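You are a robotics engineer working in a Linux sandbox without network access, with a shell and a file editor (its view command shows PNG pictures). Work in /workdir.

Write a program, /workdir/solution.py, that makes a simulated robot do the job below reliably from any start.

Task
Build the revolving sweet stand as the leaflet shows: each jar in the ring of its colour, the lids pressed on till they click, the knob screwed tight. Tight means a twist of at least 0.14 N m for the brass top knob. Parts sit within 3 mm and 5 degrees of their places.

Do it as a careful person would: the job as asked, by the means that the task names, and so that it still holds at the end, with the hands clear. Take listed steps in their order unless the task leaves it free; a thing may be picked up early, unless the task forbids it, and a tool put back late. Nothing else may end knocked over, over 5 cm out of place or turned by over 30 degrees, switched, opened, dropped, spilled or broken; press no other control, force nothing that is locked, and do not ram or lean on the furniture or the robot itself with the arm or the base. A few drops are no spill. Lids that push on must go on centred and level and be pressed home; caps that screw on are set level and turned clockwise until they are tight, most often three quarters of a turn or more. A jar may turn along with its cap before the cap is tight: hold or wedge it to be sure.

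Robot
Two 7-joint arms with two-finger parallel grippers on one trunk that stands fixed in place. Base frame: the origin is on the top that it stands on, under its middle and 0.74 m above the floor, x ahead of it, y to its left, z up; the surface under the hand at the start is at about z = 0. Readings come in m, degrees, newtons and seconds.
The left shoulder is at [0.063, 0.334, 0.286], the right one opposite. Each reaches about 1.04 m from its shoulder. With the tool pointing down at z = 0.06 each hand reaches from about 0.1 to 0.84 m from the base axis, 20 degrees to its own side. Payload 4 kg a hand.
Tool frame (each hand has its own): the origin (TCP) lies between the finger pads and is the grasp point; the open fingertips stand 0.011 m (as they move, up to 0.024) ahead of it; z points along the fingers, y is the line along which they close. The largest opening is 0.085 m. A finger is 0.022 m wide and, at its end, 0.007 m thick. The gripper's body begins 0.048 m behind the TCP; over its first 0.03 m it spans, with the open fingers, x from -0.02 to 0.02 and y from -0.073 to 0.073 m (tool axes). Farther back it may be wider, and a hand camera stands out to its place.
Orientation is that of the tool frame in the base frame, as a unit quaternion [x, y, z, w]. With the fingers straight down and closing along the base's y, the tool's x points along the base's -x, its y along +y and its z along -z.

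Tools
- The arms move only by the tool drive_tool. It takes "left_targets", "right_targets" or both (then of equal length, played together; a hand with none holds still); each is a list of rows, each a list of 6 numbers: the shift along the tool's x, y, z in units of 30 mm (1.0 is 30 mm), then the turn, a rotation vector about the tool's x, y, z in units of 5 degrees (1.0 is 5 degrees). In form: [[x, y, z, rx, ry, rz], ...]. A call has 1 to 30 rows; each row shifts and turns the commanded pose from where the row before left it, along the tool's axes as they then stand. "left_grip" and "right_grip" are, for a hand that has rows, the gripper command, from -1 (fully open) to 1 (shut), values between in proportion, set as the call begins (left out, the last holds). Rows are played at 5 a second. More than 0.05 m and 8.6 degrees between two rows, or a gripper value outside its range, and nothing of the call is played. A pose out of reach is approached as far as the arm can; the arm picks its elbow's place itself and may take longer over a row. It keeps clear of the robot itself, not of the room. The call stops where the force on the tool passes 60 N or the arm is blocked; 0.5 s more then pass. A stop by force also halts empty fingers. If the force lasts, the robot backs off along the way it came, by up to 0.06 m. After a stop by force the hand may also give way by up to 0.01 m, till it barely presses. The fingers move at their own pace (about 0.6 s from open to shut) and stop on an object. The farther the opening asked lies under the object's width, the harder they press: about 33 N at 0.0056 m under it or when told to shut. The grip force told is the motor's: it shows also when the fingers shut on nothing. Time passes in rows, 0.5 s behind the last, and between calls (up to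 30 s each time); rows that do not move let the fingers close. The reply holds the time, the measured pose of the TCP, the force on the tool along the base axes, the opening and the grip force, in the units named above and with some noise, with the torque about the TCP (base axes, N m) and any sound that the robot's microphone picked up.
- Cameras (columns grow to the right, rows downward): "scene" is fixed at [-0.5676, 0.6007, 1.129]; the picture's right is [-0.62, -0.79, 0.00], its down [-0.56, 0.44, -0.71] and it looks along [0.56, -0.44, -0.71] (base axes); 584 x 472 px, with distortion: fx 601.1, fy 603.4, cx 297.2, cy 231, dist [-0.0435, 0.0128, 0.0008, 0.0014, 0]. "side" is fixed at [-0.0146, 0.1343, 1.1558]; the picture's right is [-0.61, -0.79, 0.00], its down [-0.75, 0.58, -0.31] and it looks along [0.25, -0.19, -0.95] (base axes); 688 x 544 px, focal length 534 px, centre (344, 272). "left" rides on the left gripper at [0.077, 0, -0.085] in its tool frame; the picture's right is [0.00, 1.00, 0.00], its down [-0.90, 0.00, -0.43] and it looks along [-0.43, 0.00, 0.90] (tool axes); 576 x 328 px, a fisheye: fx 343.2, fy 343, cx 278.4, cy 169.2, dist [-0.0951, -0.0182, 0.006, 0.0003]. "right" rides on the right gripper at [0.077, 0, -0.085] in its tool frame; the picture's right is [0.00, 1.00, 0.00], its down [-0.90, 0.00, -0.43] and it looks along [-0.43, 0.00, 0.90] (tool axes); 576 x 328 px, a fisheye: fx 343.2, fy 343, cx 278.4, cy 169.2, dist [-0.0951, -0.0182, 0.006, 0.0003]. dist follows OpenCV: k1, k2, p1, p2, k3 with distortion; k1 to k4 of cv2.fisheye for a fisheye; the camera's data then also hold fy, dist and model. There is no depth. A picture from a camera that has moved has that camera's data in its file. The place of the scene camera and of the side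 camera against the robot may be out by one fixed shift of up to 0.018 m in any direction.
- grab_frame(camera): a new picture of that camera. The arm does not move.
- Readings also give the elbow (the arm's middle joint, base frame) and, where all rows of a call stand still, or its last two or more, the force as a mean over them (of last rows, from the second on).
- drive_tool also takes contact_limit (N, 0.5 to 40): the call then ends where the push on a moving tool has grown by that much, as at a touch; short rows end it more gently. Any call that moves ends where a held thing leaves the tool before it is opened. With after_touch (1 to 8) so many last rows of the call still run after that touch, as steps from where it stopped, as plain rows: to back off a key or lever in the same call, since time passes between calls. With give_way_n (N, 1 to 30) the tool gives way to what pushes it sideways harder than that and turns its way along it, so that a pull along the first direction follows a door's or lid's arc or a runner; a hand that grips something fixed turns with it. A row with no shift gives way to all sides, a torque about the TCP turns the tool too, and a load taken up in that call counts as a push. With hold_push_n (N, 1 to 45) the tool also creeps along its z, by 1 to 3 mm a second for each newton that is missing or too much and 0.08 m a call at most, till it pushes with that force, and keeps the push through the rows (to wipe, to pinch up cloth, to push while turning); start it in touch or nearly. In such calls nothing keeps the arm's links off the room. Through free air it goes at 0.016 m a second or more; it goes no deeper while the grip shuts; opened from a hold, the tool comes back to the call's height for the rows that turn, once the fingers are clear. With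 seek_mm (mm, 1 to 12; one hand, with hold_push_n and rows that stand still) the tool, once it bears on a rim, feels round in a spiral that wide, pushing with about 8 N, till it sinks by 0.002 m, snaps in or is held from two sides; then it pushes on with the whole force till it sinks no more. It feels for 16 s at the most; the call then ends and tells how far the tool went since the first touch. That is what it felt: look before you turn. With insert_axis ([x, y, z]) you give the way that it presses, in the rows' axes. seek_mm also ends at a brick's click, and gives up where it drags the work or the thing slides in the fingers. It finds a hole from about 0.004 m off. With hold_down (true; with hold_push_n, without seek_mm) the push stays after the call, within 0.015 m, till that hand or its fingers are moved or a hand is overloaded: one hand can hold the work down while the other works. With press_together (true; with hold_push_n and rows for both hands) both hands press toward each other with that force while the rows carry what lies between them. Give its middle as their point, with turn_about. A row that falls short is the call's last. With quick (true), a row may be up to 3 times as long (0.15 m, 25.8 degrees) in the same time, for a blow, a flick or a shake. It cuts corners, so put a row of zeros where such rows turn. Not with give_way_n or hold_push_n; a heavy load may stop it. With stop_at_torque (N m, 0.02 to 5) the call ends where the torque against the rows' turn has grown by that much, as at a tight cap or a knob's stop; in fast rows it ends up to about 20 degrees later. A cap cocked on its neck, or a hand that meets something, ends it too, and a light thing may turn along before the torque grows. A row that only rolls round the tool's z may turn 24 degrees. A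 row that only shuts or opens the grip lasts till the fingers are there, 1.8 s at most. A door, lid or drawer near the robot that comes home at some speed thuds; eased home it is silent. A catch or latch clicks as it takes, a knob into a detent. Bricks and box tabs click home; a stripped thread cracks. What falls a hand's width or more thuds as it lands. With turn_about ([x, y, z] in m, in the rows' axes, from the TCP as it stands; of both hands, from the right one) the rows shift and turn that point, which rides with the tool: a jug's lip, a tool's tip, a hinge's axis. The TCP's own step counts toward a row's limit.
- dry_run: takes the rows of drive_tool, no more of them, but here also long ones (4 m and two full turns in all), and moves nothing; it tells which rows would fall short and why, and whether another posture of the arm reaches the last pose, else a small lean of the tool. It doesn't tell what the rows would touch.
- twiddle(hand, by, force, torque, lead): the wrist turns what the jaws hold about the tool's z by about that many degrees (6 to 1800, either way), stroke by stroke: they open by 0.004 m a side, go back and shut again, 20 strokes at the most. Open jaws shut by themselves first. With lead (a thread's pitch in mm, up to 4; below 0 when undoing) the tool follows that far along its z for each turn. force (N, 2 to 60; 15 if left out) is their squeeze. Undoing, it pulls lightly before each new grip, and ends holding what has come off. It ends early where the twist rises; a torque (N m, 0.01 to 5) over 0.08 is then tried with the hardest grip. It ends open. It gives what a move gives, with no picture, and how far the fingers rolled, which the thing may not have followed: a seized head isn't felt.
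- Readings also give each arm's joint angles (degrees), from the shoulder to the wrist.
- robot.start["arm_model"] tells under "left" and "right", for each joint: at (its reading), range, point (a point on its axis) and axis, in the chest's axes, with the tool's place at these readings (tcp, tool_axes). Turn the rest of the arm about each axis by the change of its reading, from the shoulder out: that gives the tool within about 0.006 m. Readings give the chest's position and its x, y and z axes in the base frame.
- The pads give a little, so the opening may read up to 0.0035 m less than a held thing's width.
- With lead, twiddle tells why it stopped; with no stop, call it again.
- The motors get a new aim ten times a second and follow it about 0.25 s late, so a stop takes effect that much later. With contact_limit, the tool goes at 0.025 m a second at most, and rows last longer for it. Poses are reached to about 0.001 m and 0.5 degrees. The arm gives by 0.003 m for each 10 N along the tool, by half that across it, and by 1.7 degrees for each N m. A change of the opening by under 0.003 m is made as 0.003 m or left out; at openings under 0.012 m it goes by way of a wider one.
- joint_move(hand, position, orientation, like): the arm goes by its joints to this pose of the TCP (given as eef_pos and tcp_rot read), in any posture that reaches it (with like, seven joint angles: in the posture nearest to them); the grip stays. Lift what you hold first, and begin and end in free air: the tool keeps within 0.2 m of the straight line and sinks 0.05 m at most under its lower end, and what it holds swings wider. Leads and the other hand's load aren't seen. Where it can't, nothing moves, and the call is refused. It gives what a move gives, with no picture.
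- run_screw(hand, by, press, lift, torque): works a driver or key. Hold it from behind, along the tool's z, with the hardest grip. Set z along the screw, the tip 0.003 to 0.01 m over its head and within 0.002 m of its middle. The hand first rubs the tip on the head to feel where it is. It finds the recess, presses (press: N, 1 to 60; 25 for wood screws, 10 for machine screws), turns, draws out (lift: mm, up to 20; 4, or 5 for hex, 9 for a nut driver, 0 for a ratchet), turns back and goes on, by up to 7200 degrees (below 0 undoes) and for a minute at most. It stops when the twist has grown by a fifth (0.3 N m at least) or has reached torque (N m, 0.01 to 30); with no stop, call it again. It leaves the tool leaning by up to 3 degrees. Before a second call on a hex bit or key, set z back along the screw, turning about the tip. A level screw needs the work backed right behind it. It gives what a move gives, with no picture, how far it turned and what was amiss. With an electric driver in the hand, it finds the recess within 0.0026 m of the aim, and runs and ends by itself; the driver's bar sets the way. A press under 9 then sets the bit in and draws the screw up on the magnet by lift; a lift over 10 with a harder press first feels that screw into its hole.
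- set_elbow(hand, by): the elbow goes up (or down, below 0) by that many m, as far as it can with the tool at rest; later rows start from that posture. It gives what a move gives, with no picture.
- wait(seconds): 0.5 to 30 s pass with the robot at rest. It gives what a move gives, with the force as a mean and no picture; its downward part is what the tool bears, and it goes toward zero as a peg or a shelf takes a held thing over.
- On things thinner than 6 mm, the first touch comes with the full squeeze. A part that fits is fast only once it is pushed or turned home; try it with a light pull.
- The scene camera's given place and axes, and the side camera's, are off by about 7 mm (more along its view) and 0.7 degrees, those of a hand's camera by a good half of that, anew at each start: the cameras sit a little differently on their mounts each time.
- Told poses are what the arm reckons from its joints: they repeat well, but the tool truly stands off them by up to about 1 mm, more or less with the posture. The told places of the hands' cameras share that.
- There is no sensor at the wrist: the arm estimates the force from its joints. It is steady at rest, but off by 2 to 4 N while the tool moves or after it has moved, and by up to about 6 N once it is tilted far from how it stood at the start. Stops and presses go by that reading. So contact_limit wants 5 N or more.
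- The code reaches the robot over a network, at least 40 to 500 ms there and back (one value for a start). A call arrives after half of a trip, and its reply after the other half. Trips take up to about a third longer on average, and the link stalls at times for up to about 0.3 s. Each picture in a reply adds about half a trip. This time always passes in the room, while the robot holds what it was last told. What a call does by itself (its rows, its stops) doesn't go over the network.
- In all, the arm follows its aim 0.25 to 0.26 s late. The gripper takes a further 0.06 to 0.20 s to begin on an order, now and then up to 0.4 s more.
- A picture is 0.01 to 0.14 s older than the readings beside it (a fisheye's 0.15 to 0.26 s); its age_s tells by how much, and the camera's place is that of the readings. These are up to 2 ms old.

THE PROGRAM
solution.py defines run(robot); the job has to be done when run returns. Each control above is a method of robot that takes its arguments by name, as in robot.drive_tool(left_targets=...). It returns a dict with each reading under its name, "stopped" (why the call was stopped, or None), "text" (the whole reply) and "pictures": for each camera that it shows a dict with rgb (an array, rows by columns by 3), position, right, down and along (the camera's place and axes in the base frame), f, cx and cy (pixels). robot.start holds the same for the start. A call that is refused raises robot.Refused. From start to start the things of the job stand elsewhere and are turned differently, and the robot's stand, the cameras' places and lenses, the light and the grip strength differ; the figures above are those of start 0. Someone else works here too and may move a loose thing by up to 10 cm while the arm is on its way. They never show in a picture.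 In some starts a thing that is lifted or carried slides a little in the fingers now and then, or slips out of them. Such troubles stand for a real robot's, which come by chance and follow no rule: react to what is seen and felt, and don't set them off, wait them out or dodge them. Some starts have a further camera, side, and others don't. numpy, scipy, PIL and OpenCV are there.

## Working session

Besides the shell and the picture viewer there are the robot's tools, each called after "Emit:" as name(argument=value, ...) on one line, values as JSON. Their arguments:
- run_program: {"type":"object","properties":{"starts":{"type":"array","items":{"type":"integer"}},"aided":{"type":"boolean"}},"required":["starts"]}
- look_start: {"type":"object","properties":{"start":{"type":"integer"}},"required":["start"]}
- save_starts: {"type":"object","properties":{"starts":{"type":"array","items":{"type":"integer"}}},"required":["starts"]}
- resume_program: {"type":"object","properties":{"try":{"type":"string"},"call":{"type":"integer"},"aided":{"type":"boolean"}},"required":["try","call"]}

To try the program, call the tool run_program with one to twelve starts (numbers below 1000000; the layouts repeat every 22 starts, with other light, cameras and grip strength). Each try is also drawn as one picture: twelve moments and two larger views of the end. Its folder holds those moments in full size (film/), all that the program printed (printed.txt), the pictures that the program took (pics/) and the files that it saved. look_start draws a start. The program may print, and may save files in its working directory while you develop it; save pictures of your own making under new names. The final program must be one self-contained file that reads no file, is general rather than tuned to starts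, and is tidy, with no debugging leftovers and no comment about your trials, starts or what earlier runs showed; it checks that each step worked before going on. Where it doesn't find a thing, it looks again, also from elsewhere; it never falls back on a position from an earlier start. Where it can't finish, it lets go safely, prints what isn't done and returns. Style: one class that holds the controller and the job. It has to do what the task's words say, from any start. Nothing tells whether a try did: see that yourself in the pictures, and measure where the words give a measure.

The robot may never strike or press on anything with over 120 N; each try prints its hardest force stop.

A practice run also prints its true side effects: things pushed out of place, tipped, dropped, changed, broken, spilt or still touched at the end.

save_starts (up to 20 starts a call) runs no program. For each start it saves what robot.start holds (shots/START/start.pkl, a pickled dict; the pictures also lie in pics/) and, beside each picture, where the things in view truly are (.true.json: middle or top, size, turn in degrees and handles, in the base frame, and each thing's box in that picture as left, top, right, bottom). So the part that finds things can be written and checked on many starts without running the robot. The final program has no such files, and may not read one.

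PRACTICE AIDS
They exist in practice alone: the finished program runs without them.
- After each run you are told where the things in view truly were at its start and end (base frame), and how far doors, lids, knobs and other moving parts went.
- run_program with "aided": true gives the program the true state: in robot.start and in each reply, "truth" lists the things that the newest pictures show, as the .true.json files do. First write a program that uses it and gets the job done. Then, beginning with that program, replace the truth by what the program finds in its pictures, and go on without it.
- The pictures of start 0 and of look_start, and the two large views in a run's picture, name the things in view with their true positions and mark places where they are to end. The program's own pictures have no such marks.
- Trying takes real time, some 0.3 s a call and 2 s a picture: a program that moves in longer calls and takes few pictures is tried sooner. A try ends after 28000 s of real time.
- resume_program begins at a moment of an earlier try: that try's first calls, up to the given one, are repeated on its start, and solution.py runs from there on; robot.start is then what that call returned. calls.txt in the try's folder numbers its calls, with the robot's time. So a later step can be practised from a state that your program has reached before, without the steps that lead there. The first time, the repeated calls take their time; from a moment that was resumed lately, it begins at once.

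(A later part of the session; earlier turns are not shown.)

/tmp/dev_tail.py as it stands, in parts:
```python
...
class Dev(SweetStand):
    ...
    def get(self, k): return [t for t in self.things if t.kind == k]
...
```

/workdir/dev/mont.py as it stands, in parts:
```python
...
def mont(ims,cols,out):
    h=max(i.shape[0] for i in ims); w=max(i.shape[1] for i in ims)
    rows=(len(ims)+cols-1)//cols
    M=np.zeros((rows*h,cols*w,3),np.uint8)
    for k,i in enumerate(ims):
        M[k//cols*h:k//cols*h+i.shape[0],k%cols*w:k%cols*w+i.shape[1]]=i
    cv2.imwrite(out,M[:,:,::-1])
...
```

```bash
cd /workdir && cat src/c_plan.py src/m_class.py
```

```text
# ---------------------------------------------------------------- planning a pick and a carry

def worry(value, least, ample):
    """Cost of a margin: nothing when it is ample, rising as it shrinks, endless under the least."""
    return np.where(value < least, np.inf, 3 * np.maximum(1 - value / ample, 0) ** 2)


def posture_cost(arm, joints):
    """Cost of standing near a joint's end, with a straight wrist or with a stretched elbow."""
    return (worry(joint_room(arm, joints), 4 * DEG, 28 * DEG) + 0.3 * worry(np.abs(joints[..., 5]), 0, 25 * DEG)
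            + 0.5 * worry(joints[..., 3], 14 * DEG, 40 * DEG))


def best_postures(arm, tcp, axes, room, keep=1):
    """The best few postures for each tool pose, and their costs."""
    swivel, flip = (v.ravel() for v in np.meshgrid(np.array([0, 15, -15, 32, -32, 55, -55]) * DEG, (1, -1)))
    joints = postures(arm, tcp[:, None], axes[:, None], swivel, flip)
    span = np.linalg.norm(tcp - arm.lengths[2] * axes[..., 2] - arm.shoulder, axis=-1)
    cost = posture_cost(arm, joints) + 0.6 * np.abs(swivel) + np.where(span > arm.lengths[:2].sum(), np.inf, 0)[:, None]
    fine = np.isfinite(cost)
    cost[fine] += worry(arm_gap(arm, joints[fine], room), 0.008, 0.04)
    order = np.argsort(cost, axis=1)[:, :keep]
    return np.take_along_axis(joints, order[..., None], 1), np.take_along_axis(cost, order, 1)


def line(start, end, steps):
    return start[..., None, :] + np.linspace(0, 1, steps + 1)[1:, None] * (end - start)[..., None, :]


def at_height(points, height):
    return points + UP * np.asarray(height - points[..., 2])[..., None]


def approach(tcp, axes):
    """Where a hand waits over a grasp, and where it takes its close look."""
    look = tcp - 0.05 * axes[..., 2] + 0.012 * UP
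    return at_height(look, np.maximum(look[..., 2], 0.23)), look


def ends(arm, part, spots, tilts, room, opening, picking, keep):
    """All ways to have the hand at a part that stands at one of the spots, with their costs."""
    spot, tilt, heading = (v.ravel() for v in np.meshgrid(np.arange(len(spots)), np.array(tilts) * DEG,
                                                          np.arange(24) * 15 * DEG))
    axes = tool_axes(heading, tilt)
    tcp = spots[spot] + part.hold * UP - (axes @ grip_point(part, tilt)[..., None])[..., 0]
    path = tcp[:, None] + np.array([0.004, 0.025, 0.05, 0.075, 0.1, 0.13])[:, None] * UP
    if picking:
        above, look = approach(tcp, axes)
        path = np.concatenate([path, line(tcp, look, 3), line(look, above, 4)], 1)
    cost = worry(hand_gap(hand_balls(opening), path, axes[:, None], room).min(1), 0.003, 0.022)
    index = np.flatnonzero(np.isfinite(cost))
    joints, strain = best_postures(arm, tcp[index], axes[index], room, keep)
    index, cost = np.repeat(index, keep), (cost[index, None] + strain).ravel()
    fine = np.isfinite(cost)
    index = index[fine]
    return Record(spot=spot[index], tilt=tilt[index], heading=heading[index], tcp=tcp[index], cost=cost[fine],
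                  joints=joints.reshape(-1, 7)[fine])


def carry_path(arm, start, end, height, heading, turn, tilt):
    """TCPs and axes of carries: up to the height, round by turn, and down. Step 4 is the top, step 20 the hover."""
    top, hover = at_height(start, np.maximum(height, start[..., 2])), at_height(end, height)
    tcps = np.concatenate([line(start, top, 5), swing(arm.shoulder, top, hover, 16), line(hover, end, 4)], -2)
    shares = np.concatenate([np.zeros(5), np.linspace(0, 1, 17)[1:], np.ones(4)])
    return tcps, tool_axes(heading[..., None] + turn[..., None] * shares, tilt[..., None])


def route_cost(arm, joints, tcps, axes):
    """Cost of the arm's postures along tool paths that begin at these joint angles, and the postures."""
    route, miss = follow(arm, joints, tcps, axes)
    jump = np.abs(np.diff(route, axis=1)).max((1, 2))
    cost = (worry(joint_room(arm, route).min(1), 4 * DEG, 25 * DEG) + worry(50 * DEG - jump, 0, 30 * DEG)
            + posture_cost(arm, route[:, -1]))
    return np.where(miss > 0.002, np.inf, cost), route


def plan_carries(arm, part, starts, finishes, heights, room, count=240):
    """Carries from one of the starts to one of the finishes at the same tilt, cheapest first."""
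    first, last, height, round_about = (v.ravel() for v in np.meshgrid(
        np.arange(len(starts.cost)), np.arange(len(finishes.cost)), heights, (False, True)))
    same = np.abs(starts.tilt[first] - finishes.tilt[last]) < 1e-3
    first, last, height, round_about = first[same], last[same], height[same], round_about[same]
    bearings = [np.arctan2(*(p - arm.shoulder)[:, 1::-1].T) for p in (starts.tcp[first], finishes.tcp[last])]
    sweep = wrap(bearings[1] - bearings[0])
    twist = wrap(finishes.heading[last] - starts.heading[first] - sweep)
    twist -= round_about * np.sign(twist) * 2 * np.pi
    cost = starts.cost[first] + finishes.cost[last] + 0.2 * np.abs(twist) + 4 * (height - min(heights))
    chance = np.random.default_rng(0).exponential(size=len(cost))
    index = np.argsort(np.log(chance) + 2.5 * cost)[:count]  # the cheap ones, with some variety
    if not len(index):
        return []
    first, last, height, turn, cost = first[index], last[index], height[index], (twist + sweep)[index], cost[index]
    start, end, tilt = starts.tcp[first], finishes.tcp[last], starts.tilt[first]
    grips = grip_point(part, tilt)
    height = height + part.hold - (tool_axes(0.0, tilt) @ grips[..., None])[:, 2, 0]
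    tcps, axes = carry_path(arm, start, end, np.maximum(height, end[:, 2] + 0.01), starts.heading[first], turn, tilt)
    strain, route = route_cost(arm, starts.joints[first], tcps, axes)
    cost = cost + strain
    plans, load = [], carried_balls(part)
    for i in np.argsort(cost):
        if not np.isfinite(cost[i]) or len(plans) >= 12:
            break
        centres = (tcps[i] + axes[i] @ grips[i])[4:21, None] + load[:, :3]
        gap = min(hand_gap(hand_balls(part.width), tcps[i, 2:22], axes[i, 2:22], room).min(),
                  gaps(centres, load[:, 3], room).min() + 0.008, arm_gap(arm, route[i], room).min() - 0.004)
        if gap > 0.004:
            plans.append(Record(cost=cost[i] + worry(gap, 0, 0.02), tilt=tilt[i], heading=starts.heading[first[i]],
                                turn=turn[i], tcp=start[i], joints=starts.joints[first[i]], end=end[i], gap=gap,
                                spot=finishes.spot[last[i]], height=tcps[i, 20, 2], route=route[i]))
    return sorted(plans, key=lambda plan: plan.cost)



def posture_gap(arm, joints, room):
    """Least free distance round a whole arm with an open, empty hand."""
    _, _, tcp, axes = forward(arm, joints)
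    return np.minimum(np.minimum(hand_gap(hand_balls(FULL_OPENING), tcp, axes, room), tcp[..., 2] - 0.06),
                      arm_gap(arm, joints, room) + 0.015)


def plan_transits(arm, start, goal, room):
    """Ways from one posture to another, straight or by way of raised postures, the safest first."""
    def raised(joints, share):
        return joints + share * (PARKED - joints) * [0, 1, 1, 1, 1, 1, 0]

    random = np.random.default_rng(1)
    shares = list(itertools.product((0, 0.3, 0.6, 1), repeat=2))
    ways = [[raised(start, a), raised(goal, b)] for a, b in shares]
    for a, b, spread in random.uniform(size=(110, 3)):
        scatter = random.normal(size=(2, 7)) * spread * 25 * DEG
        ways.append([raised(start + 0.4 * b * (goal - start), a) + scatter[0],
                     raised(goal + 0.4 * a * (start - goal), b) + scatter[1]])
    limits = arm.range + np.array([8, -8]) * DEG
    ways = np.array([[start, *np.clip(way, *limits.T), goal] for way in ways])
    ways[:len(shares), 1:3] = [[raised(start, a), raised(goal, b)] for a, b in shares]
    lengths = np.abs(np.diff(ways, axis=1)).max(2).sum(1)
    ample = min(posture_gap(arm, np.array([start, goal]), room).min(), 0.05)
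    found = []
    for i in np.argsort(lengths + 0.5 * (np.arange(len(ways)) >= len(shares))):
        route = np.concatenate([line(a, b, 1 + int(np.abs(b - a).max() / (4 * DEG))) for a, b in zip(ways[i], ways[i, 1:])])
        away = np.minimum(np.abs(route - start).max(1), np.abs(route - goal).max(1))
        short = (np.minimum(ample - 0.003 + 0.06 * away, 0.04) - posture_gap(arm, route, room)).max()
        if short < 0.02 and ample - short > 0.004:
            found.append((max(short, 0), lengths[i], i))
        if sum(short == 0 for short, _, _ in found) >= 3:
            break
    return [ways[i] for _, _, i in sorted(found)[:3]]


# ---------------------------------------------------------------- the controller and the job

class Trouble(Exception):
    """A step did not work."""


class SweetStand:
    def __init__(self, robot):
        self.robot, self.state = robot, dict(robot.start)
        chest = np.array(robot.start["chest position"])
        self.arms = {hand: make_arm(robot.start["arm_model"][hand], chest) for hand in HANDS}
        self.aims = {hand: self.pose(hand) for hand in HANDS}
        self.things, self.fixtures, self.solids = [], [], []

    # ------------------------------------------------------------ moving

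    def call(self, control, **arguments):
        reply = getattr(self.robot, control)(**arguments)
        self.state.update(reply)
        return reply

    def pose(self, hand):
        return np.array(self.state[hand + "_eef_pos"]), Rotation.from_quat(self.state[hand + "_tcp_rot"]).as_matrix()

    def joints(self, hand):
        return np.array(self.state[hand + "_joint angles"]) * DEG

    def force(self, hand):
        return np.array(self.state[hand + "_force"])

    def opening(self, hand):
        return self.state[hand + "_opening"]

    def play(self, hand, rows, **options):
        """Plays rows and keeps track of the commanded pose, which the readings follow only within a millimetre."""
        tcp, tool = self.aims[hand]
        for row in np.array(rows):
            tcp, tool = tcp + tool @ row[:3] * 0.03, tool @ Rotation.from_rotvec(row[3:] * 5 * DEG).as_matrix()
        stopped = self.call("drive_tool", **{hand + "_targets": np.array(rows, float).tolist()}, **options)["stopped"]
        here, axes = self.pose(hand)
        share = 1 if stopped or np.linalg.norm(here - tcp) > 0.003 else 0.35
        lag = Rotation.from_matrix(tool.T @ axes).as_rotvec()
        self.aims[hand] = tcp + share * (here - tcp), tool @ Rotation.from_rotvec(share * lag).as_matrix()
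        return stopped

    def drive(self, hand, tcps, axes=None, speed=0.22, **options):
        """Moves the tool through poses, starting and ending gently. Gives the reason if the move was stopped."""
        tcp, tool = self.aims[hand]
        tcps = np.vstack([tcp, tcps])
        axes = np.broadcast_to(tool if axes is None else axes, (len(tcps) - 1, 3, 3))
        turns = Rotation.from_matrix(np.concatenate([tool[None], axes]))
        needs = np.maximum(np.linalg.norm(np.diff(tcps, axis=0), axis=1) / (0.2 * speed),
                           (turns[:-1].inv() * turns[1:]).magnitude() / (8 * DEG))
        marks = np.append(0, np.cumsum(needs + 1e-6))
        pace = np.ones(int(marks[-1]) + 1 + (marks[-1] > 1))
        if len(pace) > 2:
            pace[[0, -1]] = 0.5
        times = np.minimum(np.append(0, np.cumsum(pace)) / pace.sum() * marks[-1], marks[-1])
        points = np.column_stack([np.interp(times, marks, column) for column in tcps.T])
        turns = Slerp(marks, turns)(times)
        rows = np.hstack([turns[:-1].inv().apply(np.diff(points, axis=0)) / 0.03,
                          (turns[:-1].inv() * turns[1:]).as_rotvec() / (5 * DEG)])
        for first in range(0, len(rows), 30):
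            if stopped := self.play(hand, rows[first:first + 30], **options):
                return stopped
        return None

    def grip(self, hand, opening):
        order = float(np.clip(1 - 2 * opening / FULL_OPENING, -1, 1))
        self.play(hand, np.zeros((1, 6)), **{hand + "_grip": order})

    def room(self, hand, without=(), parked=True):
        """What a hand has to keep clear of."""
        cylinders = TRUNK + self.fixtures + [(*self.arms[hand].shoulder[:2], 0.05, 0, 0.33)]
        for thing in self.things:
            if not any(thing is other for other in without):
                cylinders += [(*thing.at[:2], radius, thing.at[2] + low, thing.at[2] + high)
                              for radius, low, high in PARTS[thing.kind].body]
        other = HANDS[hand == "left"]
        points, _, tcp, axes = forward(self.arms[other], PARKED if parked else self.joints(other))
        centres = np.vstack([link_balls(points), tcp - np.outer([0.03, 0.1, 0.17, 0.24, 0.31], axes[:, 2])])
        cylinders += [(x, y, 0.065, z - 0.06, z + 0.06) for x, y, z in centres] + [(*points[0, :2], 0.055, 0, 0.34)]
        return Record(cylinders=np.array(cylinders), solids=self.solids)

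    def transit(self, hand, goal):
        """Takes an empty hand through free air to a posture."""
        arm = self.arms[hand]
        for attempt in range(3):
            ways = plan_transits(arm, self.joints(hand), goal, self.room(hand, parked=False))
            if not ways:
                break
            way = ways[min(attempt, len(ways) - 1)]
            legs = [line(a, b, 1 + int((np.abs(b - a) / LEG).max())) for a, b in zip(way, way[1:]) if np.abs(b - a).max() > DEG]
            try:
                for joints in itertools.chain(*legs):
                    _, _, tcp, axes = forward(arm, joints)
                    self.call("joint_move", hand=hand, position=tcp.tolist(), like=(joints / DEG).tolist(),
                              orientation=Rotation.from_matrix(axes).as_quat().tolist())
                    self.aims[hand] = self.pose(hand)
                    if np.abs(self.joints(hand) - joints).max() > 12 * DEG:
                        break
                else:
                    return
            except self.robot.Refused as refusal:
                self.note("refused", refusal)
        raise Trouble(f"the {hand} arm finds no free way")

    def park(self, hand):
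        if np.abs(self.joints(hand) - PARKED).max() > 10 * DEG:
            self.transit(hand, PARKED)

    def note(self, *words):
        pass
```

```bash
cd /workdir && cat dev/devbase.py dev/go_full.py dev/fake.py dev/mk.sh dev/build.sh
```

```text
import pickle, time
np.set_printoptions(precision=4, suppress=True, linewidth=200)
class Dev(SweetStand):
    def note(self, *w): print(*w)
    def call(self, control, **a):
        t0, c0 = time.time(), self.state['clock']
        r = super().call(control, **a)
        r['real'] = time.time()-t0; r['sim'] = self.state['clock']-c0; r['t0'] = t0
        self.n = getattr(self, 'n', 0) + 1
        self.log.append((control, a, dict(self.state)|dict(r)))
        return r
    def show(self, h, tag):
        s = self.state
        print(self.n, tag, 't', s['clock'], 'tcp', s[h+'_eef_pos'], 'F', s[h+'_force'], 'M', s[h+'_wrist_torque'], 'op', s[h+'_opening'], s[h+'_finger_force'], 'stop', (s['stopped'] or '')[:70], [l for l in s['text'].split('\n') if not l.startswith(('left', 'right', 'chest', 'clock', 'stopped'))])
    def truth(self, cams=('side',)):
        T = []
        for c in cams:
            r = self.call('grab_frame', camera=c)
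            T += r.get('truth', [])
        return T
    def tr(self, name, cams=('side',)):
        T = [t for t in self.truth(cams) if any(n in t['name'] for n in name.split())]
        for t in T: print('   truth', t['name'], t['centre'], t['foot_top_z'], 'yaw', t['yaw'], 'tilt', t['tilt'])
        return T
    def load(self, T):
        seen = set()
        for t in T:
            n = t['name']; at = np.r_[t['centre'][:2], t['foot_top_z'][0]]; yaw = t['yaw']*DEG
            if (n, tuple(at)) in seen: continue
            seen.add((n, tuple(at)))
            if 'leaflet' in n: leaf = (np.r_[at[:2], 0], yaw-np.pi/2); continue
            if 'board' in n: continue
            k = n.split()[-1]; self.things.append(Record(kind=k, at=at, yaw=yaw, colour=n.split()[0], name=n))
            if k == 'washer':
                d = level(yaw+np.pi/2)
                self.fixtures += [(*(at+d*u)[:2], .04, 0, .01) for u in np.linspace(0, .15, 5)]+[(*(at+d*.15)[:2], .005, 0, .045)]
        n = level(np.round(leaf[1]/(np.pi/2))*np.pi/2)
        self.solids = [leaflet_faces(*leaf), np.array([[*n, -(leaf[0]@n)+.11]])]
    def get(self, k): return [t for t in self.things if t.kind == k]
    def plan(self, t, goal, heights, tilts=None):
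        part = PARTS[t.kind]; best = []
        for h in HANDS:
            rm = self.room(h, [t]); tl = tilts or part.tilts
            a = ends(self.arms[h], part, t.at[None], tl, rm, min(part.width+.022, .085), True, 2)
            b = ends(self.arms[h], part, goal[None], tl, rm, part.width+.01, False, 1)
            a.cost += .6*abs(a.tilt)
            for p in plan_carries(self.arms[h], part, a, b, heights, rm)[:1]:
                p.hand = h; best.append(p)
        return min(best, key=lambda p: p.cost)
    def fetch(self, t, goal, heights, tilts=None):
        p = self.plan(t, goal, heights, tilts); h = p.hand; arm = self.arms[h]; part = PARTS[t.kind]
        print('==', t.kind, h, 'tilt', round(p.tilt/DEG), 'head', round(p.heading/DEG), 'turn', round(p.turn/DEG), 'cost', round(float(p.cost), 2))
        axes = tool_axes(p.heading, p.tilt); above, look = approach(p.tcp, axes)
        path = np.concatenate([line(p.tcp, look, 3), line(look, above, 4)])
        route, _ = follow(arm, p.joints[None], path[None], np.broadcast_to(axes, (1, 7, 3, 3)))
        self.park(HANDS[h == 'left'])
        self.transit(h, route[0, -1])
        self.grip(h, min(part.width+.022, .085))
        self.drive(h, [above, look], axes); print('  err', (self.pose(h)[0]-look)*1000, (self.joints(h)-route[0, 2])/DEG)
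        self.call('grab_frame', camera=h)
        self.drive(h, p.tcp, axes, .06); print('  err', (self.pose(h)[0]-p.tcp)*1000)
        self.show(h, 'at')
        self.grip(h, 0); self.show(h, 'gripped')
        tcps, ax = carry_path(arm, p.tcp, p.end, np.array(p.height), np.array(p.heading), np.array(p.turn), np.array(p.tilt))
        self.drive(h, tcps[:5], ax[:5], .1); self.show(h, 'lifted')
        self.call('grab_frame', camera=h)
        self.drive(h, tcps[5:21], ax[5:21]); print('  err', (self.pose(h)[0]-tcps[20])*1000, (self.joints(h)-p.route[20])/DEG)
        self.show(h, 'hover')
        self.tr(t.kind+' foot', (h,))
        p.axes = ax[20]; p.hover = tcps[20]
        return p
    def lower(self, p, heights, **kw):
        h = p.hand
        for z in heights:
            s = self.drive(h, p.end+z*UP, p.axes, .03, **kw); self.show(h, 'down %.3f' % z)
            if s: return s
    def leave(self, p, t, goal):
        h = p.hand
        self.grip(h, PARTS[t.kind].width+.012); self.show(h, 'opened')
        self.drive(h, at_height(self.pose(h)[0], max(.23, p.hover[2])), None, .1); self.show(h, 'left')
        t.at = goal
        self.tr(t.kind+' foot', (h, 'side'))
@@GO@@

def run(robot):
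    d = Dev(robot); t0 = time.time(); d.log = [('start', {}, dict(robot.start))]
    try: d.go()
    finally:
        for c in sorted({l[0] for l in d.log[1:]}):
            L = [l[2] for l in d.log if l[0] == c]; print(c, len(L), 'real %.0f sim %.0f' % (sum(l['real'] for l in L), sum(l['sim'] for l in L)))
        print('real', time.time()-t0, 'from', time.strftime('%H:%M:%S', time.gmtime(t0))); pickle.dump(d.log, open('log.pkl', 'wb'))
    def tt(self, t):
        T = [u for u in self.state['truth'] if u['name'] == t.name]
        if not T: return None
        return min(T, key=lambda u: np.linalg.norm(np.array(u['centre'])-t.at))
    def sync(self):
        for t in self.things:
            u = self.tt(t)
            if u is None: continue
            at = np.r_[u['centre'][:2], u['centre'][2]-u['size'][2]/2]
            if t.kind == 'lid' and any(o is not t and o.kind == 'lid' and np.linalg.norm(o.at-at) < .02 for o in self.things): continue
            if np.linalg.norm(at-t.at) > .004: print('   MOVED', t.name, t.at, at, 'tilt', u['tilt'])
            t.at, t.yaw = at, u['yaw']*DEG
    def held(self, t, h):
        tcp = self.pose(h)[0]
        T = [u for u in self.state['truth'] if u['name'] == t.name]
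        if not T: return None, 0
        u = min(T, key=lambda u: np.linalg.norm(np.array(u['centre'])-tcp))
        return np.r_[u['centre'][:2], u['centre'][2]-u['size'][2]/2], u['tilt']
    def snap(self, h, tag):
        self.call('grab_frame', camera=h); self.log[-1][2]['tag'] = tag
    def plan(self, t, goals, heights, tilts=None):
        part = PARTS[t.kind]; best = []
        for h in HANDS:
            rm = self.room(h, [t]); tl = tilts or part.tilts
            a = ends(self.arms[h], part, t.at[None], tl, rm, min(part.width+.022, .085), True, 2)
            if not len(a.cost): continue
            b = ends(self.arms[h], part, goals, tl, rm, part.width+.01, False, 1)
            a.cost += .8*abs(a.tilt)
            for p in plan_carries(self.arms[h], part, a, b, heights, rm)[:1]:
                p.hand = h; best.append(p)
        return min(best, key=lambda p: p.cost) if best else None
    def spots(self, t):
        P = np.array([(x, y, 0) for x in np.arange(.2, .6, .03) for y in np.arange(-.4, .4, .03)])
        rm = self.room('left', [t]); g = gaps(P+UP*.008, 0, rm)
        ok = (g > .07) & (np.linalg.norm(P-self.get('foot')[0].at, axis=1) > .18) & np.all([np.linalg.norm((P-a.shoulder)[:, :2], axis=1) > .3 for a in self.arms.values()], 0)
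        P = P[ok]; return P[np.argsort(np.linalg.norm(P-t.at, axis=1))[:12:3]]
    def take(self, t, goals, heights, tilts=None):
        part = PARTS[t.kind]
        for attempt in range(4):
            self.sync()
            p = self.plan(t, goals, heights, tilts)
            if p is None:
                print('NO PLAN', t.name); S = self.spots(t)
                q = self.take(t, S, (.11, .2)); self.hover(q, t, S[q.spot]); self.put(q, t, S[q.spot]); continue
            h = p.hand; arm = self.arms[h]
            print('==', self.n, t.name, h, 'tilt', round(p.tilt/DEG), 'head', round(p.heading/DEG), 'turn', round(p.turn/DEG), 'cost', round(float(p.cost), 2))
            axes = tool_axes(p.heading, p.tilt); above, look = approach(p.tcp, axes)
            path = np.concatenate([line(p.tcp, look, 3), line(look, above, 4)])
            route, _ = follow(arm, p.joints[None], path[None], np.broadcast_to(axes, (1, 7, 3, 3)))
            self.park(HANDS[h == 'left'])
            self.transit(h, route[0, -1])
            self.drive(h, [above, look], axes, **{h+'_grip': 1-2*min(part.width+.022, .085)/.085})
            self.snap(h, 'look '+t.name)
            old = t.at; self.sync()
            if np.linalg.norm(old-t.at) > .004: self.drive(h, above); continue
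            self.drive(h, p.tcp, axes, .08)
            self.grip(h, 0); self.show(h, 'gripped')
            self.snap(h, 'gripped '+t.name)
            p.tcps, p.ax = carry_path(arm, p.tcp, p.end, np.array(p.height), np.array(p.heading), np.array(p.turn), np.array(p.tilt))
            self.drive(h, p.tcps[:5], p.ax[:5], .12); self.show(h, 'lifted')
            if self.opening(h) < part.width-.006 or self.state['stopped']:
                print('LOST at lift'); self.grip(h, .06); self.drive(h, at_height(self.pose(h)[0], .23)); self.snap(h, 'lost'); continue
            return p
        raise Trouble('take')
    def hover(self, p, t, goal):
        h = p.hand; part = PARTS[t.kind]
        self.drive(h, p.tcps[5:21], p.ax[5:21]); p.axes = p.ax[20]
        if self.opening(h) < part.width-.006 or self.state['stopped']:
            self.show(h, 'LOST on way'); self.grip(h, .06); self.snap(h, 'lost'); t.at = self.held(t, h)[0]; raise Trouble('lost')
        self.snap(h, 'hover '+t.name)
        p.offset = part.hold*UP-p.axes@grip_point(part, p.tilt)
        at, tilt = self.held(t, h)
        if at is not None:
            slip = self.pose(h)[0]-at-p.offset; print('   in hand', slip*1000, 'tilt', tilt)
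            p.offset = p.offset+slip*(np.abs(slip) > .0012)
    def down(self, p, t, at, speed=.03, **kw):
        s = self.drive(p.hand, at+p.offset, p.axes, speed, **kw); self.tell(p, t, 'down %.3f' % at[2]); return s
    def tell(self, p, t, tag):
        self.show(p.hand, tag+' z %.4f' % self.z(p)+' true %s %s' % self.held(t, p.hand))
    def z(self, p): return (self.pose(p.hand)[0]-p.offset)[2]
    def seek(self, p, t, force=10):
        self.play(p.hand, np.zeros((3, 6)), hold_push_n=force, seek_mm=5, insert_axis=(p.axes.T@-UP).tolist()); self.aims[p.hand] = self.pose(p.hand); self.tell(p, t, 'seek')
        return self.pose(p.hand)[0]-p.offset
    def release(self, p, t, goal):
        h = p.hand; self.grip(h, PARTS[t.kind].width+.012)
        self.drive(h, at_height(self.aims[h][0], max(.24, p.height)), None, .15)
        t.at = goal; self.snap(h, 'after '+t.name); self.sync(); u = self.tt(t); print('   END', t.name, t.at, u and u['tilt'])
    def put(self, p, t, goal):
        self.down(p, t, goal+.012*UP, .12); self.down(p, t, goal-.004*UP, contact_limit=6); self.release(p, t, goal)
    def err(self):
        a = self.rng.uniform(0, 6.28); e = level(a)*self.off; print('   offset', e*1000); return e
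    def thread(self, t):
        F = self.get('foot')[0]; seat = SEATS[t.kind]
        p = self.take(t, (F.at+UP*(seat+.004))[None], (.2,)); self.hover(p, t, None); F.at = np.r_[self.tt(F)['centre'][:2], 0]
        xy = F.at+self.err()
        for k in range(4):
            if not self.down(p, t, xy+UP*.155, contact_limit=6): break
            xy = self.seek(p, t)*[1, 1, 0]
        else: raise Trouble('no thread')
        self.down(p, t, xy+UP*(seat+.015), .08); self.down(p, t, xy+UP*(seat-.003), contact_limit=6)
        self.release(p, t, F.at+UP*seat)
    def screw(self, t):
        F = self.get('foot')[0]
        p = self.take(t, (F.at+UP*.171)[None], (.2,), (0,)); self.hover(p, t, None); F.at = np.r_[self.tt(F)['centre'][:2], 0]; h = p.hand
        xy = F.at+self.err()
        self.down(p, t, xy+UP*.165, contact_limit=6)
        if self.z(p) > .1805 and self.off > .0018: self.seek(p, t)
        for k in range(6):
            y = self.tt(t)['yaw'], self.tt(F)['yaw']
            r = self.call('twiddle', hand=h, by=360, force=15, torque=.2, lead=1.25); self.aims[h] = self.pose(h)
            self.tell(p, t, 'twiddle'); print('   yaws', y, self.tt(t)['yaw'], self.tt(F)['yaw'], r['stopped'])
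            if r['stopped'] or 'twist' in r['text']: break
        self.grip(h, 0)
        for k in range(2):
            self.play(h, [[0]*6]*3+[[0, 0, 0, 0, 0, .6]]*10, hold_push_n=15, stop_at_torque=.2); self.aims[h] = self.pose(h)
            self.tell(p, t, 'final'); print('   yaws', self.tt(t)['yaw'], self.tt(F)['yaw'])
        self.release(p, t, F.at+UP*.17)
    def ring(self, colour):
        T = self.get('turntable')[0]; u = self.tt(T)
        if u: T.at[:2], T.yaw = u['centre'][:2], u['yaw']*DEG
        return T.at+RING_CIRCLE*level(T.yaw+np.pi/4+COLOURS.index(colour)*np.pi/2)+UP*RING_FLOOR
    def jar(self, t):
        p = self.take(t, self.ring(t.colour)[None], (.135, .21)); self.hover(p, t, None)
        goal = self.ring(t.colour)+self.err()
        self.down(p, t, goal+UP*.02, .1); self.down(p, t, goal-UP*.004, contact_limit=6)
        if self.z(p) > goal[2]+.003:
            goal[:2] = self.seek(p, t)[:2]; self.down(p, t, goal-UP*.004, contact_limit=6)
        self.release(p, t, goal)
    def lid(self, t, j):
        p = self.take(t, (j.at+UP*.075)[None], (.16, .21)); self.hover(p, t, None); h = p.hand
        j.at = self.held(j, h)[0]; goal = j.at+UP*.075+self.err()
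        self.down(p, t, goal+UP*.015, .1); self.down(p, t, goal-UP*.004, contact_limit=6)
        if self.off > .0018 and self.z(p) > goal[2]+.005: self.seek(p, t)
        for f in (15, 25, 40):
            self.play(h, np.zeros((4, 6)), hold_push_n=f); self.aims[h] = self.pose(h); self.tell(p, t, 'press %d' % f)
            if 'click' in self.state['text']: break
        self.release(p, t, goal)
    def go(self):
        self.n = 0
        T0 = list(self.state['truth'])
        key = int(self.state['left_eef_pos'][0]*1e4); self.rng = np.random.default_rng(key)
        self.off = OFFS.get(key, 0)*1e-3; print('OFFSET', self.off)
        reach = np.vstack([placed(hand_balls(.085), *self.pose(h)) for h in HANDS]+[link_balls(forward(self.arms[h], self.joints(h))[0]) for h in HANDS])
        self.solids = [np.array([[-1, 0, 0, max(.68, reach[:, 0].max()+.08)]]), np.array([[0, -1, 0, max(.44, reach[:, 1].max()+.08)]]),
                       np.array([[0, 1, 0, max(.44, -reach[:, 1].min()+.08)]]), np.array([[0, 0, 1, -min(.27, reach[:, 2].min()-.03)]])]
        for h in sorted(HANDS, key=lambda h: abs(self.pose(h)[0][1])):
            s = np.sign(self.joints(h)[6])
            for q in ([10, 0, 0, 70, 0, 105, 90*s], [25, 0, 0, 65, 0, 105, 0], PARKED/DEG):
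                self.transit(h, np.array(q)*DEG); self.snap(h, 'survey')
        for c in ('scene', 'side'):
            if c in self.robot.start['pictures']: self.snap(c, 'survey')
        T = self.state['truth']; T = T+[u for u in T0 if 'lid' not in u['name'] and u['name'] not in [v['name'] for v in T]]
        self.load(T); print(len(self.things), 'things')
        lids = self.get('lid'); jars = self.get('jar')
        jobs = [(self.thread, self.get(k)[0]) for k in ('washer', 'turntable', 'sign')]+[(self.screw, self.get('knob')[0])]+[(self.jar, j) for j in jars]+[(self.lid, l, j) for l, j in zip(lids, jars)]
        for f, *a in jobs:
            for k in range(2):
                try: f(*a); break
                except Trouble as e:
                    print('TROUBLE', e)
                    if 'lost' not in str(e): return
                    for h in HANDS: self.drive(h, at_height(self.aims[h][0], max(.25, self.aims[h][0][2])))
        for h in HANDS: self.park(h); self.snap(h, 'final')

OFFS = {5399: 0, 3763: 1, 5911: 2, 4932: 3, 4515: 1.5, 4415: 0, 3693: 2.5, 3966: 1, 4418: 0, 4098: 4, 3688: 2, 4430: 0}
"""A purely kinematic stand-in robot, to shake out coding errors and time the planner."""
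import sys,pickle,resource,copy;sys.path.insert(0,'/workdir');sys.path.insert(0,'/workdir/dev')
import solution as S;from solution import *;from truth import truth
class Fake:
    class Refused(Exception):pass
    def __init__(s,n):
        s.start=pickle.load(open(f'/workdir/shots/{n}/start.pkl','rb'));s.T=truth(n);s.start['truth']=s.T;s.st=dict(s.start)
        s.arms={h:make_arm(s.start['arm_model'][h],np.array(s.start['chest position'])) for h in HANDS};s.q={h:np.array(s.st[h+'_joint angles'])*DEG for h in HANDS};s.hold={h:None for h in HANDS}
    def rep(s,dt):
        s.st['clock']+=dt
        for h in HANDS:
            _,_,t,a=forward(s.arms[h],s.q[h]);s.st.update({h+'_eef_pos':t.round(4).tolist(),h+'_tcp_rot':Rotation.from_matrix(a).as_quat().tolist(),h+'_joint angles':(s.q[h]/DEG).tolist()})
            if s.hold[h]: u,o=s.hold[h];u['centre']=(t+a@o).tolist()
        return dict(s.st,text='',pictures={},truth=copy.deepcopy(s.T))
    def joint_move(s,hand,position,orientation,like):
        dt=.8+abs(np.array(like)-s.q[hand]/DEG).max()/20;s.q[hand]=np.array(like)*DEG;return s.rep(dt)
    def twiddle(s,**k): return s.rep(10)
    def grab_frame(s,camera): return dict(stopped=None,text='',truth=copy.deepcopy(s.T),pictures={camera:s.start['pictures'][camera]})
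    def drive_tool(s,**k):
        h='left' if 'left_targets' in k else 'right';_,_,t,a=forward(s.arms[h],s.q[h]);P=[];A=[]
        rows=np.array(k[h+'_targets']);assert len(rows)<=30 and np.linalg.norm(rows[:,:3],axis=1).max()<5/3 and np.linalg.norm(rows[:,3:],axis=1).max()<1.72
        if h+'_grip' in k:
            o=.085*(1-k[h+'_grip'])/2;s.hold[h]=None
            if o<.005:
                u=min(s.T,key=lambda u:np.linalg.norm(u['centre']-t)+('foot' in u['name'] or 'board' in u['name']));o=PARTS[u['name'].split()[-1]].width;s.hold[h]=(u,a.T@(u['centre']-t))
            s.st[h+'_opening']=o
        for r in rows: t=t+a@r[:3]*.03;a=a@Rotation.from_rotvec(r[3:]*5*DEG).as_matrix();P+=[t]*2;A+=[a]*2
        s.q[h]=follow(s.arms[h],s.q[h][None],np.array(P)[None],np.array(A)[None])[0][0,-1]
        return s.rep(.6+.2*len(rows))
if __name__=='__main__':
    import os;os.chdir('/tmp');f=Fake(int(sys.argv[1]));S.run(f);print('clock',f.st['clock'],'MB',resource.getrusage(0).ru_maxrss/1e3)
#!/bin/bash
# usage: mk.sh file-with-go-method
cd /workdir; python3 - "$1" <<'PY'
import sys
open('/tmp/dev_tail.py','w').write(open('dev/devbase.py').read().replace('@@GO@@',open(sys.argv[1]).read()))
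PY
dev/build.sh /tmp/dev_tail.py
#!/bin/bash
# usage: build.sh [extra files appended]
cd /workdir; cat src/[a-y]_*.py "$@" > solution.py; python3 -c "import ast;ast.parse(open('solution.py').read())"
```

```bash
cd /workdir && cat dev/cam0.py dev/fit0.py dev/t3.py dev/m.py dev/truth.py dev/events.py; ls runs/009_start0 runs/009_start0/pics | head -50; du -sh runs; df -h . | tail -1; free -m
```

```text
import numpy as np,cv2,pickle
from scipy.spatial.transform import Rotation as Rot
class Cam:
    def __init__(s,p):
        s.rgb=p['rgb'];s.pos=np.array(p['position'],float);R=np.array([p['right'],p['down'],p['along']],float)
        u,_,v=np.linalg.svd(R);s.R=u@v
        s.K=np.array([[p['f'],0,p['cx']],[0,p.get('fy',p['f']),p['cy']],[0,0,1.]]);s.d=np.array(p.get('dist',[0]*5),float);s.fish=p.get('model')=='fisheye'
    def proj(s,P):
        P=np.asarray(P,float);c=(P-s.pos)@s.R.T;x=c[...,0]/c[...,2];y=c[...,1]/c[...,2]
        if s.fish:
            r=np.hypot(c[...,0],c[...,1])+1e-12;t=np.arctan2(r,c[...,2]);k=s.d;td=t*(1+k[0]*t**2+k[1]*t**4+k[2]*t**6+k[3]*t**8);x=c[...,0]/r*td;y=c[...,1]/r*td
        else:
            k=s.d;r2=x*x+y*y;g=1+k[0]*r2+k[1]*r2**2+k[4]*r2**3;x,y=x*g+2*k[2]*x*y+k[3]*(r2+2*x*x),y*g+k[2]*(r2+2*y*y)+2*k[3]*x*y
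        return np.stack([s.K[0,0]*x+s.K[0,2],s.K[1,1]*y+s.K[1,2]],-1)
    def plane(s,o,a,b,ra,rb,px):
        A,Bb=np.meshgrid(np.arange(ra[0],ra[1],px),np.arange(rb[1],rb[0],-px))
        uv=s.proj(np.array(o)+A[...,None]*np.array(a)+Bb[...,None]*np.array(b)).astype(np.float32)
        return cv2.remap(s.rgb,uv[...,0],uv[...,1],cv2.INTER_CUBIC)
def grid(im,ra,rb,px,step=0.01,lab=2):
    im=im.copy();ov=im.copy()
    for k in range(int(np.ceil(ra[0]/step)),int(ra[1]/step)+1):
        x=int(round((k*step-ra[0])/px));cv2.line(ov,(x,0),(x,im.shape[0]),(0,200,255),1)
        if k%lab==0:cv2.putText(im,str(round(k*step*1000)),(x-10,12),0,.35,(255,0,255),1);cv2.putText(ov,str(round(k*step*1000)),(x-10,12),0,.35,(255,0,255),1)
    for k in range(int(np.ceil(rb[0]/step)),int(rb[1]/step)+1):
        y=int(round((rb[1]-k*step)/px));cv2.line(ov,(0,y),(im.shape[1],y),(0,200,255),1)
        if k%lab==0:cv2.putText(im,str(round(k*step*1000)),(0,y+4),0,.35,(255,0,255),1);cv2.putText(ov,str(round(k*step*1000)),(0,y+4),0,.35,(255,0,255),1)
    return cv2.addWeighted(im,.65,ov,.35,0)
import sys;sys.path.insert(0,'/workdir/dev')
from cam0 import *;from mont import mont
from scipy.optimize import least_squares
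import copy
np.set_printoptions(precision=2,suppress=True,linewidth=170)
AL=np.array([-.43,0,.9029]);AL/=np.linalg.norm(AL);MR=np.array([[0,1,0],np.cross(AL,[0,1,0]),AL]);MP=np.array([.077,0,-.085])
def tool_of(p,o,h,mode):
    if mode=='tcp': return np.array(o[h+'_eef_pos']),Rot.from_quat(o[h+'_tcp_rot']).as_matrix()
    c=Cam(p);Q=c.R.T@MR;return c.pos-Q@MP,Q
def mounted(c,tool,m):
    c=copy.copy(c);p,Q=tool;c.pos=p+Q@(MP+m[:3]);c.R=(Q@Rot.from_rotvec(m[3:6]).as_matrix()@MR.T).T;return c
def hidden(eye,P,cyls):
    bad=np.zeros(len(P),bool);d=eye-P
    for x,y,r,z0,z1 in cyls:
        t0=(z0-P[:,2])/d[:,2];t1=(z1-P[:,2])/d[:,2];lo=np.clip(np.minimum(t0,t1),0,1);hi=np.clip(np.maximum(t0,t1),0,1)
        q=P[:,:2]-[x,y];t=np.clip(-(q*d[:,:2]).sum(1)/(d[:,:2]**2).sum(1),lo,hi)
        bad|=(hi>lo)&(np.linalg.norm(q+t[:,None]*d[:,:2],axis=1)<r)
    return bad
def ring(x,y,r,z,n=72):
    a=np.arange(n)*2*np.pi/n;return np.c_[x+r*np.cos(a),y+r*np.sin(a),np.full(n,z)],np.c_[-np.sin(a),np.cos(a),0*a]
def wall(eye,x,y,r,z0,z1,n=12):
    d=eye[:2]-[x,y];b=np.arctan2(d[1],d[0]);w=np.arccos(min(r/np.linalg.norm(d),1));a=np.repeat([b+w,b-w],n);z=np.tile(np.linspace(z0,z1,n),2)
    return np.c_[x+r*np.cos(a),y+r*np.sin(a),z],np.tile([0,0,1.],(2*n,1))
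def search(img,uv,nr,reach):
    s=np.arange(-reach-1.5,reach+1.51,.5);tg=nr[:,::-1]*[1,-1];pr=0
    for k in(-1,0,1):
        q=(uv[:,None]+k*tg[:,None]+s[None,:,None]*nr[:,None]).astype(np.float32);pr=pr+cv2.remap(img,q[...,0],q[...,1],cv2.INTER_LINEAR)/3
    g=np.linalg.norm(pr[:,4:]-pr[:,:-4],axis=2);s=s[2:-2]
    w=g*np.exp(-.5*(s/reach)**2);pk=(g[:,1:-1]>=g[:,2:])&(g[:,1:-1]>=g[:,:-2]);i=np.argmax(w[:,1:-1]*pk,1)+1;k=np.arange(len(uv))
    a,b,c=g[k,i-1],g[k,i],g[k,i+1];off=s[i]+.25*(a-c)/np.minimum(a-2*b+c,-1e-6)
    return off,b*pk[k,i-1]
from fit0 import *
log=pickle.load(open('runs/005_start13/log.pkl','rb'));mode=sys.argv[1]
P0=dict(fx=.27,fy=.015,fr=.075,fz=.008,sr=.005,tr=.004,sx=.085,sy=.153,dr=.026,dz=.082,dl=.048,hr=.0055,sl=.011,tx=.32,ty=.224,ta=np.radians(-89+45),tp=.064,ro=.032,ri=.029,rz=.017,pr=.098,pz=.005,ub=.014,uh=.0055,lx=.405,ly=-.13,lr=.026,lz=.010,jx=.318,jy=-.421,jr=.0265,jz=.064,kx=.165,ky=.229,kr=.014,fz0=0.,uz=.05,sz=.085)
names=list(P0);x=np.r_[-.002,.003,.003,0,0,0,[P0[n] for n in names]];x0=x.copy();x0[:6]=0
sig=np.r_[[.005]*3,[.01]*3,[.0003 if n in('fx','fy','sx','sy','tx','ty','lx','ly','jx','jy','kx','ky') else .1 if n=='ta' else .00005 if n in('fr','uz','sz','fz0','pr') else .003 for n in names]]
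def model(i,eye,p):
    g=type('g',(),dict(zip(names,p)));E=[];C=[]
    if i in(4,5,6,7,0,2):
        E+=[ring(g.fx,g.fy,g.fr,g.fz,120),wall(eye,g.fx,g.fy,g.sr,.03,.165,30)];C+=[(g.fx,g.fy,.0045,0,.18)]
        if i in(5,7):E+=[ring(g.fx,g.fy,g.fr,g.fz0,120)];C+=[(g.fx,g.fy,.0745,.0003,.006)]
        if i in(0,2):E=[]
    if i in(11,4,5):
        E+=[ring(g.sx,g.sy,g.dr,g.dz),ring(g.sx,g.sy,g.dr,g.dl),ring(g.sx,g.sy,g.hr,g.sz,24),wall(eye,g.sx,g.sy,g.sl,.005,.04)];C+=[(g.sx,g.sy,.0255,.05,.08)]
    if i in(8,9,5,6):
        E+=[ring(g.tx,g.ty,g.pr,g.pz,120),ring(g.tx,g.ty,g.ub,g.uz,36),ring(g.tx,g.ty,g.uh,g.uz,24)];C+=[(g.tx,g.ty,.0135,0,.049)]
        for k in range(4):
            a=g.ta+k*np.pi/2;u,v=g.tx+g.tp*np.cos(a),g.ty+g.tp*np.sin(a);E+=[ring(u,v,g.ro,g.rz,48),ring(u,v,g.ro,g.pz,48)]+([ring(u,v,g.ri,g.rz,48)] if i>7 else[]);C+=[(u,v,.0315,.006,.014)]
    if i in(2,3):E+=[ring(g.lx,g.ly,g.lr,g.lz)]
    if i==0:E+=[ring(g.jx,g.jy,g.jr,g.jz)]
    if i==1:E+=[wall(eye,g.jx,g.jy,g.jr,.01,.06,30)]
    if i==10:E+=[wall(eye,g.kx,g.ky,g.kr,.003,.011)]
    return np.concatenate([e[0] for e in E]),np.concatenate([e[1] for e in E]),C
V=[(i,Cam(log[i][1]),tool_of(log[i][1],log[i][2],'right',mode)) for i in range(12)]
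for reach in(10,8,6,4,3,2,2,2):
    obs=[]
    for i,c,t in V:
        k=mounted(c,t,x);P,T,C=model(i,k.pos,x[6:]);uv=k.proj(P);d=k.proj(P+1e-4*T)-uv;n=d[:,::-1]*[1,-1]/np.linalg.norm(d,axis=1)[:,None]
        off,st=search(c.rgb.astype(np.float32),uv,n,reach)
        dark=cv2.dilate((c.rgb.max(2)<70).astype(np.uint8)*(np.arange(328)[:,None]>235).astype(np.uint8),np.ones((9,9)))
        ok=~hidden(k.pos,P,C)&(st>8)&(uv>4).all(1)&(uv<[571,323]).all(1);ok&=dark[np.clip(uv[:,1],0,327).astype(int),np.clip(uv[:,0],0,575).astype(int)]==0
        obs.append((ok,uv+off[:,None]*n,n))
    def res(y,sep=False):
        x=x0+y*sig;r=[]
        for (i,c,t),(ok,q,n) in zip(V,obs):
            k=mounted(c,t,x);r.append(((k.proj(model(i,k.pos,x[6:])[0])-q)*n).sum(1)[ok])
        return r if sep else np.r_[np.concatenate(r),y*.6]
    s=least_squares(res,(x-x0)/sig,loss='soft_l1',f_scale=reach/4,max_nfev=8);x=x0+s.x*sig
print(x[:3]*1000,np.degrees(x[3:6]),{n:round(float(v*1000),1) for n,v in zip(names,x[6:])});print(np.array([np.median(abs(r)) for r in res(s.x,True)]))
np.save('dev/m13.npy',x[:6]);ims=[]
for (i,c,t),(ok,q,n) in zip(V,obs):
    if i not in(2,5,7,8,9,11):continue
    k=mounted(c,t,x);im=cv2.resize(c.rgb,None,fx=2,fy=2,interpolation=cv2.INTER_CUBIC)
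    for u in k.proj(model(i,k.pos,x[6:])[0])[ok]:cv2.circle(im,(int(u[0]*2+1),int(u[1]*2+1)),1,(0,255,255),-1)
    ims.append(im[::-1,::-1][20:,250:900])
mont(ims,3,'v/a.png')
import sys,cv2,numpy as np,glob
sys.path.insert(0,'/workdir/dev')
from mont import mont
# usage: m.py out cols scale rot files...
out,cols,sc,rot=sys.argv[1],int(sys.argv[2]),float(sys.argv[3]),int(sys.argv[4])
ims=[]
for f in sys.argv[5:]:
    i=cv2.imread(f)[:,:,::-1]
    if rot: i=i[::-1,::-1]
    i=cv2.resize(i,None,fx=sc,fy=sc,interpolation=cv2.INTER_CUBIC if sc>1 else cv2.INTER_AREA).copy()
    cv2.putText(i,f.split('/')[-1][:-4],(3,14),0,0.45,(0,0,255),1)
    ims.append(i)
mont(ims,cols,out)
import json,glob
def truth(s):
    T={}
    for f in sorted(glob.glob(f'/workdir/shots/{s}/pics/*.true.json')):
        for t in json.load(open(f))['things']:
            T.setdefault((t['name'],tuple(t['centre'])),t)
    return list(T.values())
"""Lists from truth logs: things that jump while no hand is near, and slips in the hand."""
import sys,pickle,numpy as np
from scipy.spatial.transform import Rotation as R
np.set_printoptions(precision=3,suppress=True,linewidth=200)
for f in sys.argv[1:]:
    L=pickle.load(open(f+'/log.pkl','rb'));print('--',f,'grip',max(l[2]['left_finger_force'] for l in L),max(l[2]['right_finger_force'] for l in L))
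    for i in range(1,len(L)):
        a,b=L[i-1][2],L[i][2]
        for t in b.get('truth',[]):
            c=[u for u in a.get('truth',[]) if u['name']==t['name']]
            if not c or len(c)!=sum(u['name']==t['name'] for u in b['truth']): continue
            u=min(c,key=lambda u:np.linalg.norm(np.subtract(u['centre'],t['centre'])));d=np.subtract(t['centre'],u['centre'])
            near=[h for h in('left','right') if np.linalg.norm(np.subtract(a[h+'_eef_pos'],u['centre']))<.045]
            if not near and np.linalg.norm(d)>.008 and u['foot_top_z'][0]<.025 and 'lid' not in t['name'] or not near and 'lid' in t['name'] and .008<np.linalg.norm(d) and u['foot_top_z'][0]<.01 and t['foot_top_z'][0]<.01:
                print(i,L[i][0],'t',b['clock'],'JUMP',t['name'],u['centre'],'->',t['centre'],t['tilt'],'dyaw',t['yaw']-u['yaw'],'hand dist',[round(float(np.linalg.norm(np.subtract(b[h+'_eef_pos'],u['centre']))),2) for h in('left','right')])
            for h in near:
                if a[h+'_finger_force']>10 and L[i][0]=='drive_tool' and not any(k in L[i][1] for k in('hold_push_n','contact_limit',h+'_grip')):
                    o=[R.from_quat(s[h+'_tcp_rot']).inv().apply(np.subtract(v['centre'],s[h+'_eef_pos'])) for s,v in((a,u),(b,t))]
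                    if np.linalg.norm(o[1]-o[0])>.0025 or abs(t['tilt']-u['tilt'])>3: print(i,'t',b['clock'],'SLIP',t['name'],(o[1]-o[0])*1000,u['centre'],t['centre'],'tilt',u['tilt'],t['tilt'],'tcp z',b[h+'_eef_pos'][2],b['stopped'],b[h+'_opening'],[l for l in b['text'].split('\n') if 'heard' in l])
runs/009_start0:
calls.txt
film
film.png
log.pkl
pics
printed.txt
solution.py

runs/009_start0/pics:
000_left.json
000_left.png
000_right.json
000_right.png
000_scene.json
000_scene.png
000_side.json
000_side.png
003_left.json
003_left.png
006_left.json
006_left.png
008_left.json
008_left.png
011_right.json
011_right.png
014_right.json
014_right.png
016_right.json
016_right.png
017_scene.json
017_scene.png
018_side.json
018_side.png
024_right.json
024_right.png
028_right.json
028_right.png
032_right.json
032_right.png
040_right.json
040_right.png
047_right.json
047_right.png
050_right.json
050_right.png
054_right.json
054_right.png
062_right.json
062_right.png
755M	runs
/dev/vda        252G  2.3G   79G   3% /
               total        used        free      shared  buff/cache   available
Mem:            3984         349        3177          13         681        3635
Swap:              0           0           0
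```

```bash
cd /workdir && cat > dev/lg.py <<'E'
import pickle,numpy as np,sys
sys.path.insert(0,'/workdir/dev')
def load(n,run='009'): return pickle.load(open(f'/workdir/runs/{run}_start{n}/log.pkl','rb'))
def pics(L,tag=None):
    out=[]
    for i,(c,a,s) in enumerate(L):
        if c=='grab_frame' and (tag is None or s.get('tag','').startswith(tag)):
            out.append((i,a['camera'],s['pictures'][a['camera']],s))
    return out
E
python3 - <<'E'
import sys;sys.path.insert(0,'dev')
from lg import *;from mont import mont
import cv2
L=load(0)
P=pics(L,'survey')
print([(i,c) for i,c,p,s in P]);print({k:v for k,v in P[0][2].items() if k!='rgb'})
print(L[0][2]['truth'][0])
mont([p['rgb'] for i,c,p,s in P[:6]],3,'v/a.png')
E
```

```text
[(3, 'left'), (5, 'left'), (7, 'left'), (9, 'right'), (11, 'right'), (13, 'right'), (14, 'scene'), (15, 'side')]
{'position': array([0.3556, 0.1982, 0.5904]), 'right': array([-0.9811,  0.1725, -0.0868]), 'down': array([0.1193, 0.8948, 0.4303]), 'along': array([ 0.1519,  0.4119, -0.8985]), 'f': 343.2, 'cx': 278.4, 'cy': 169.2, 'fy': 343.0, 'dist': array([-0.0951, -0.0182,  0.006 ,  0.0003]), 'model': 'fisheye', 'age_s': 0.223}
{'name': 'sweet stand foot', 'centre': [0.326, -0.042, 0.091], 'size': [0.15, 0.15, 0.182], 'yaw': -103.0, 'tilt': 0, 'foot_top_z': [0.0, 0.182]}
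```

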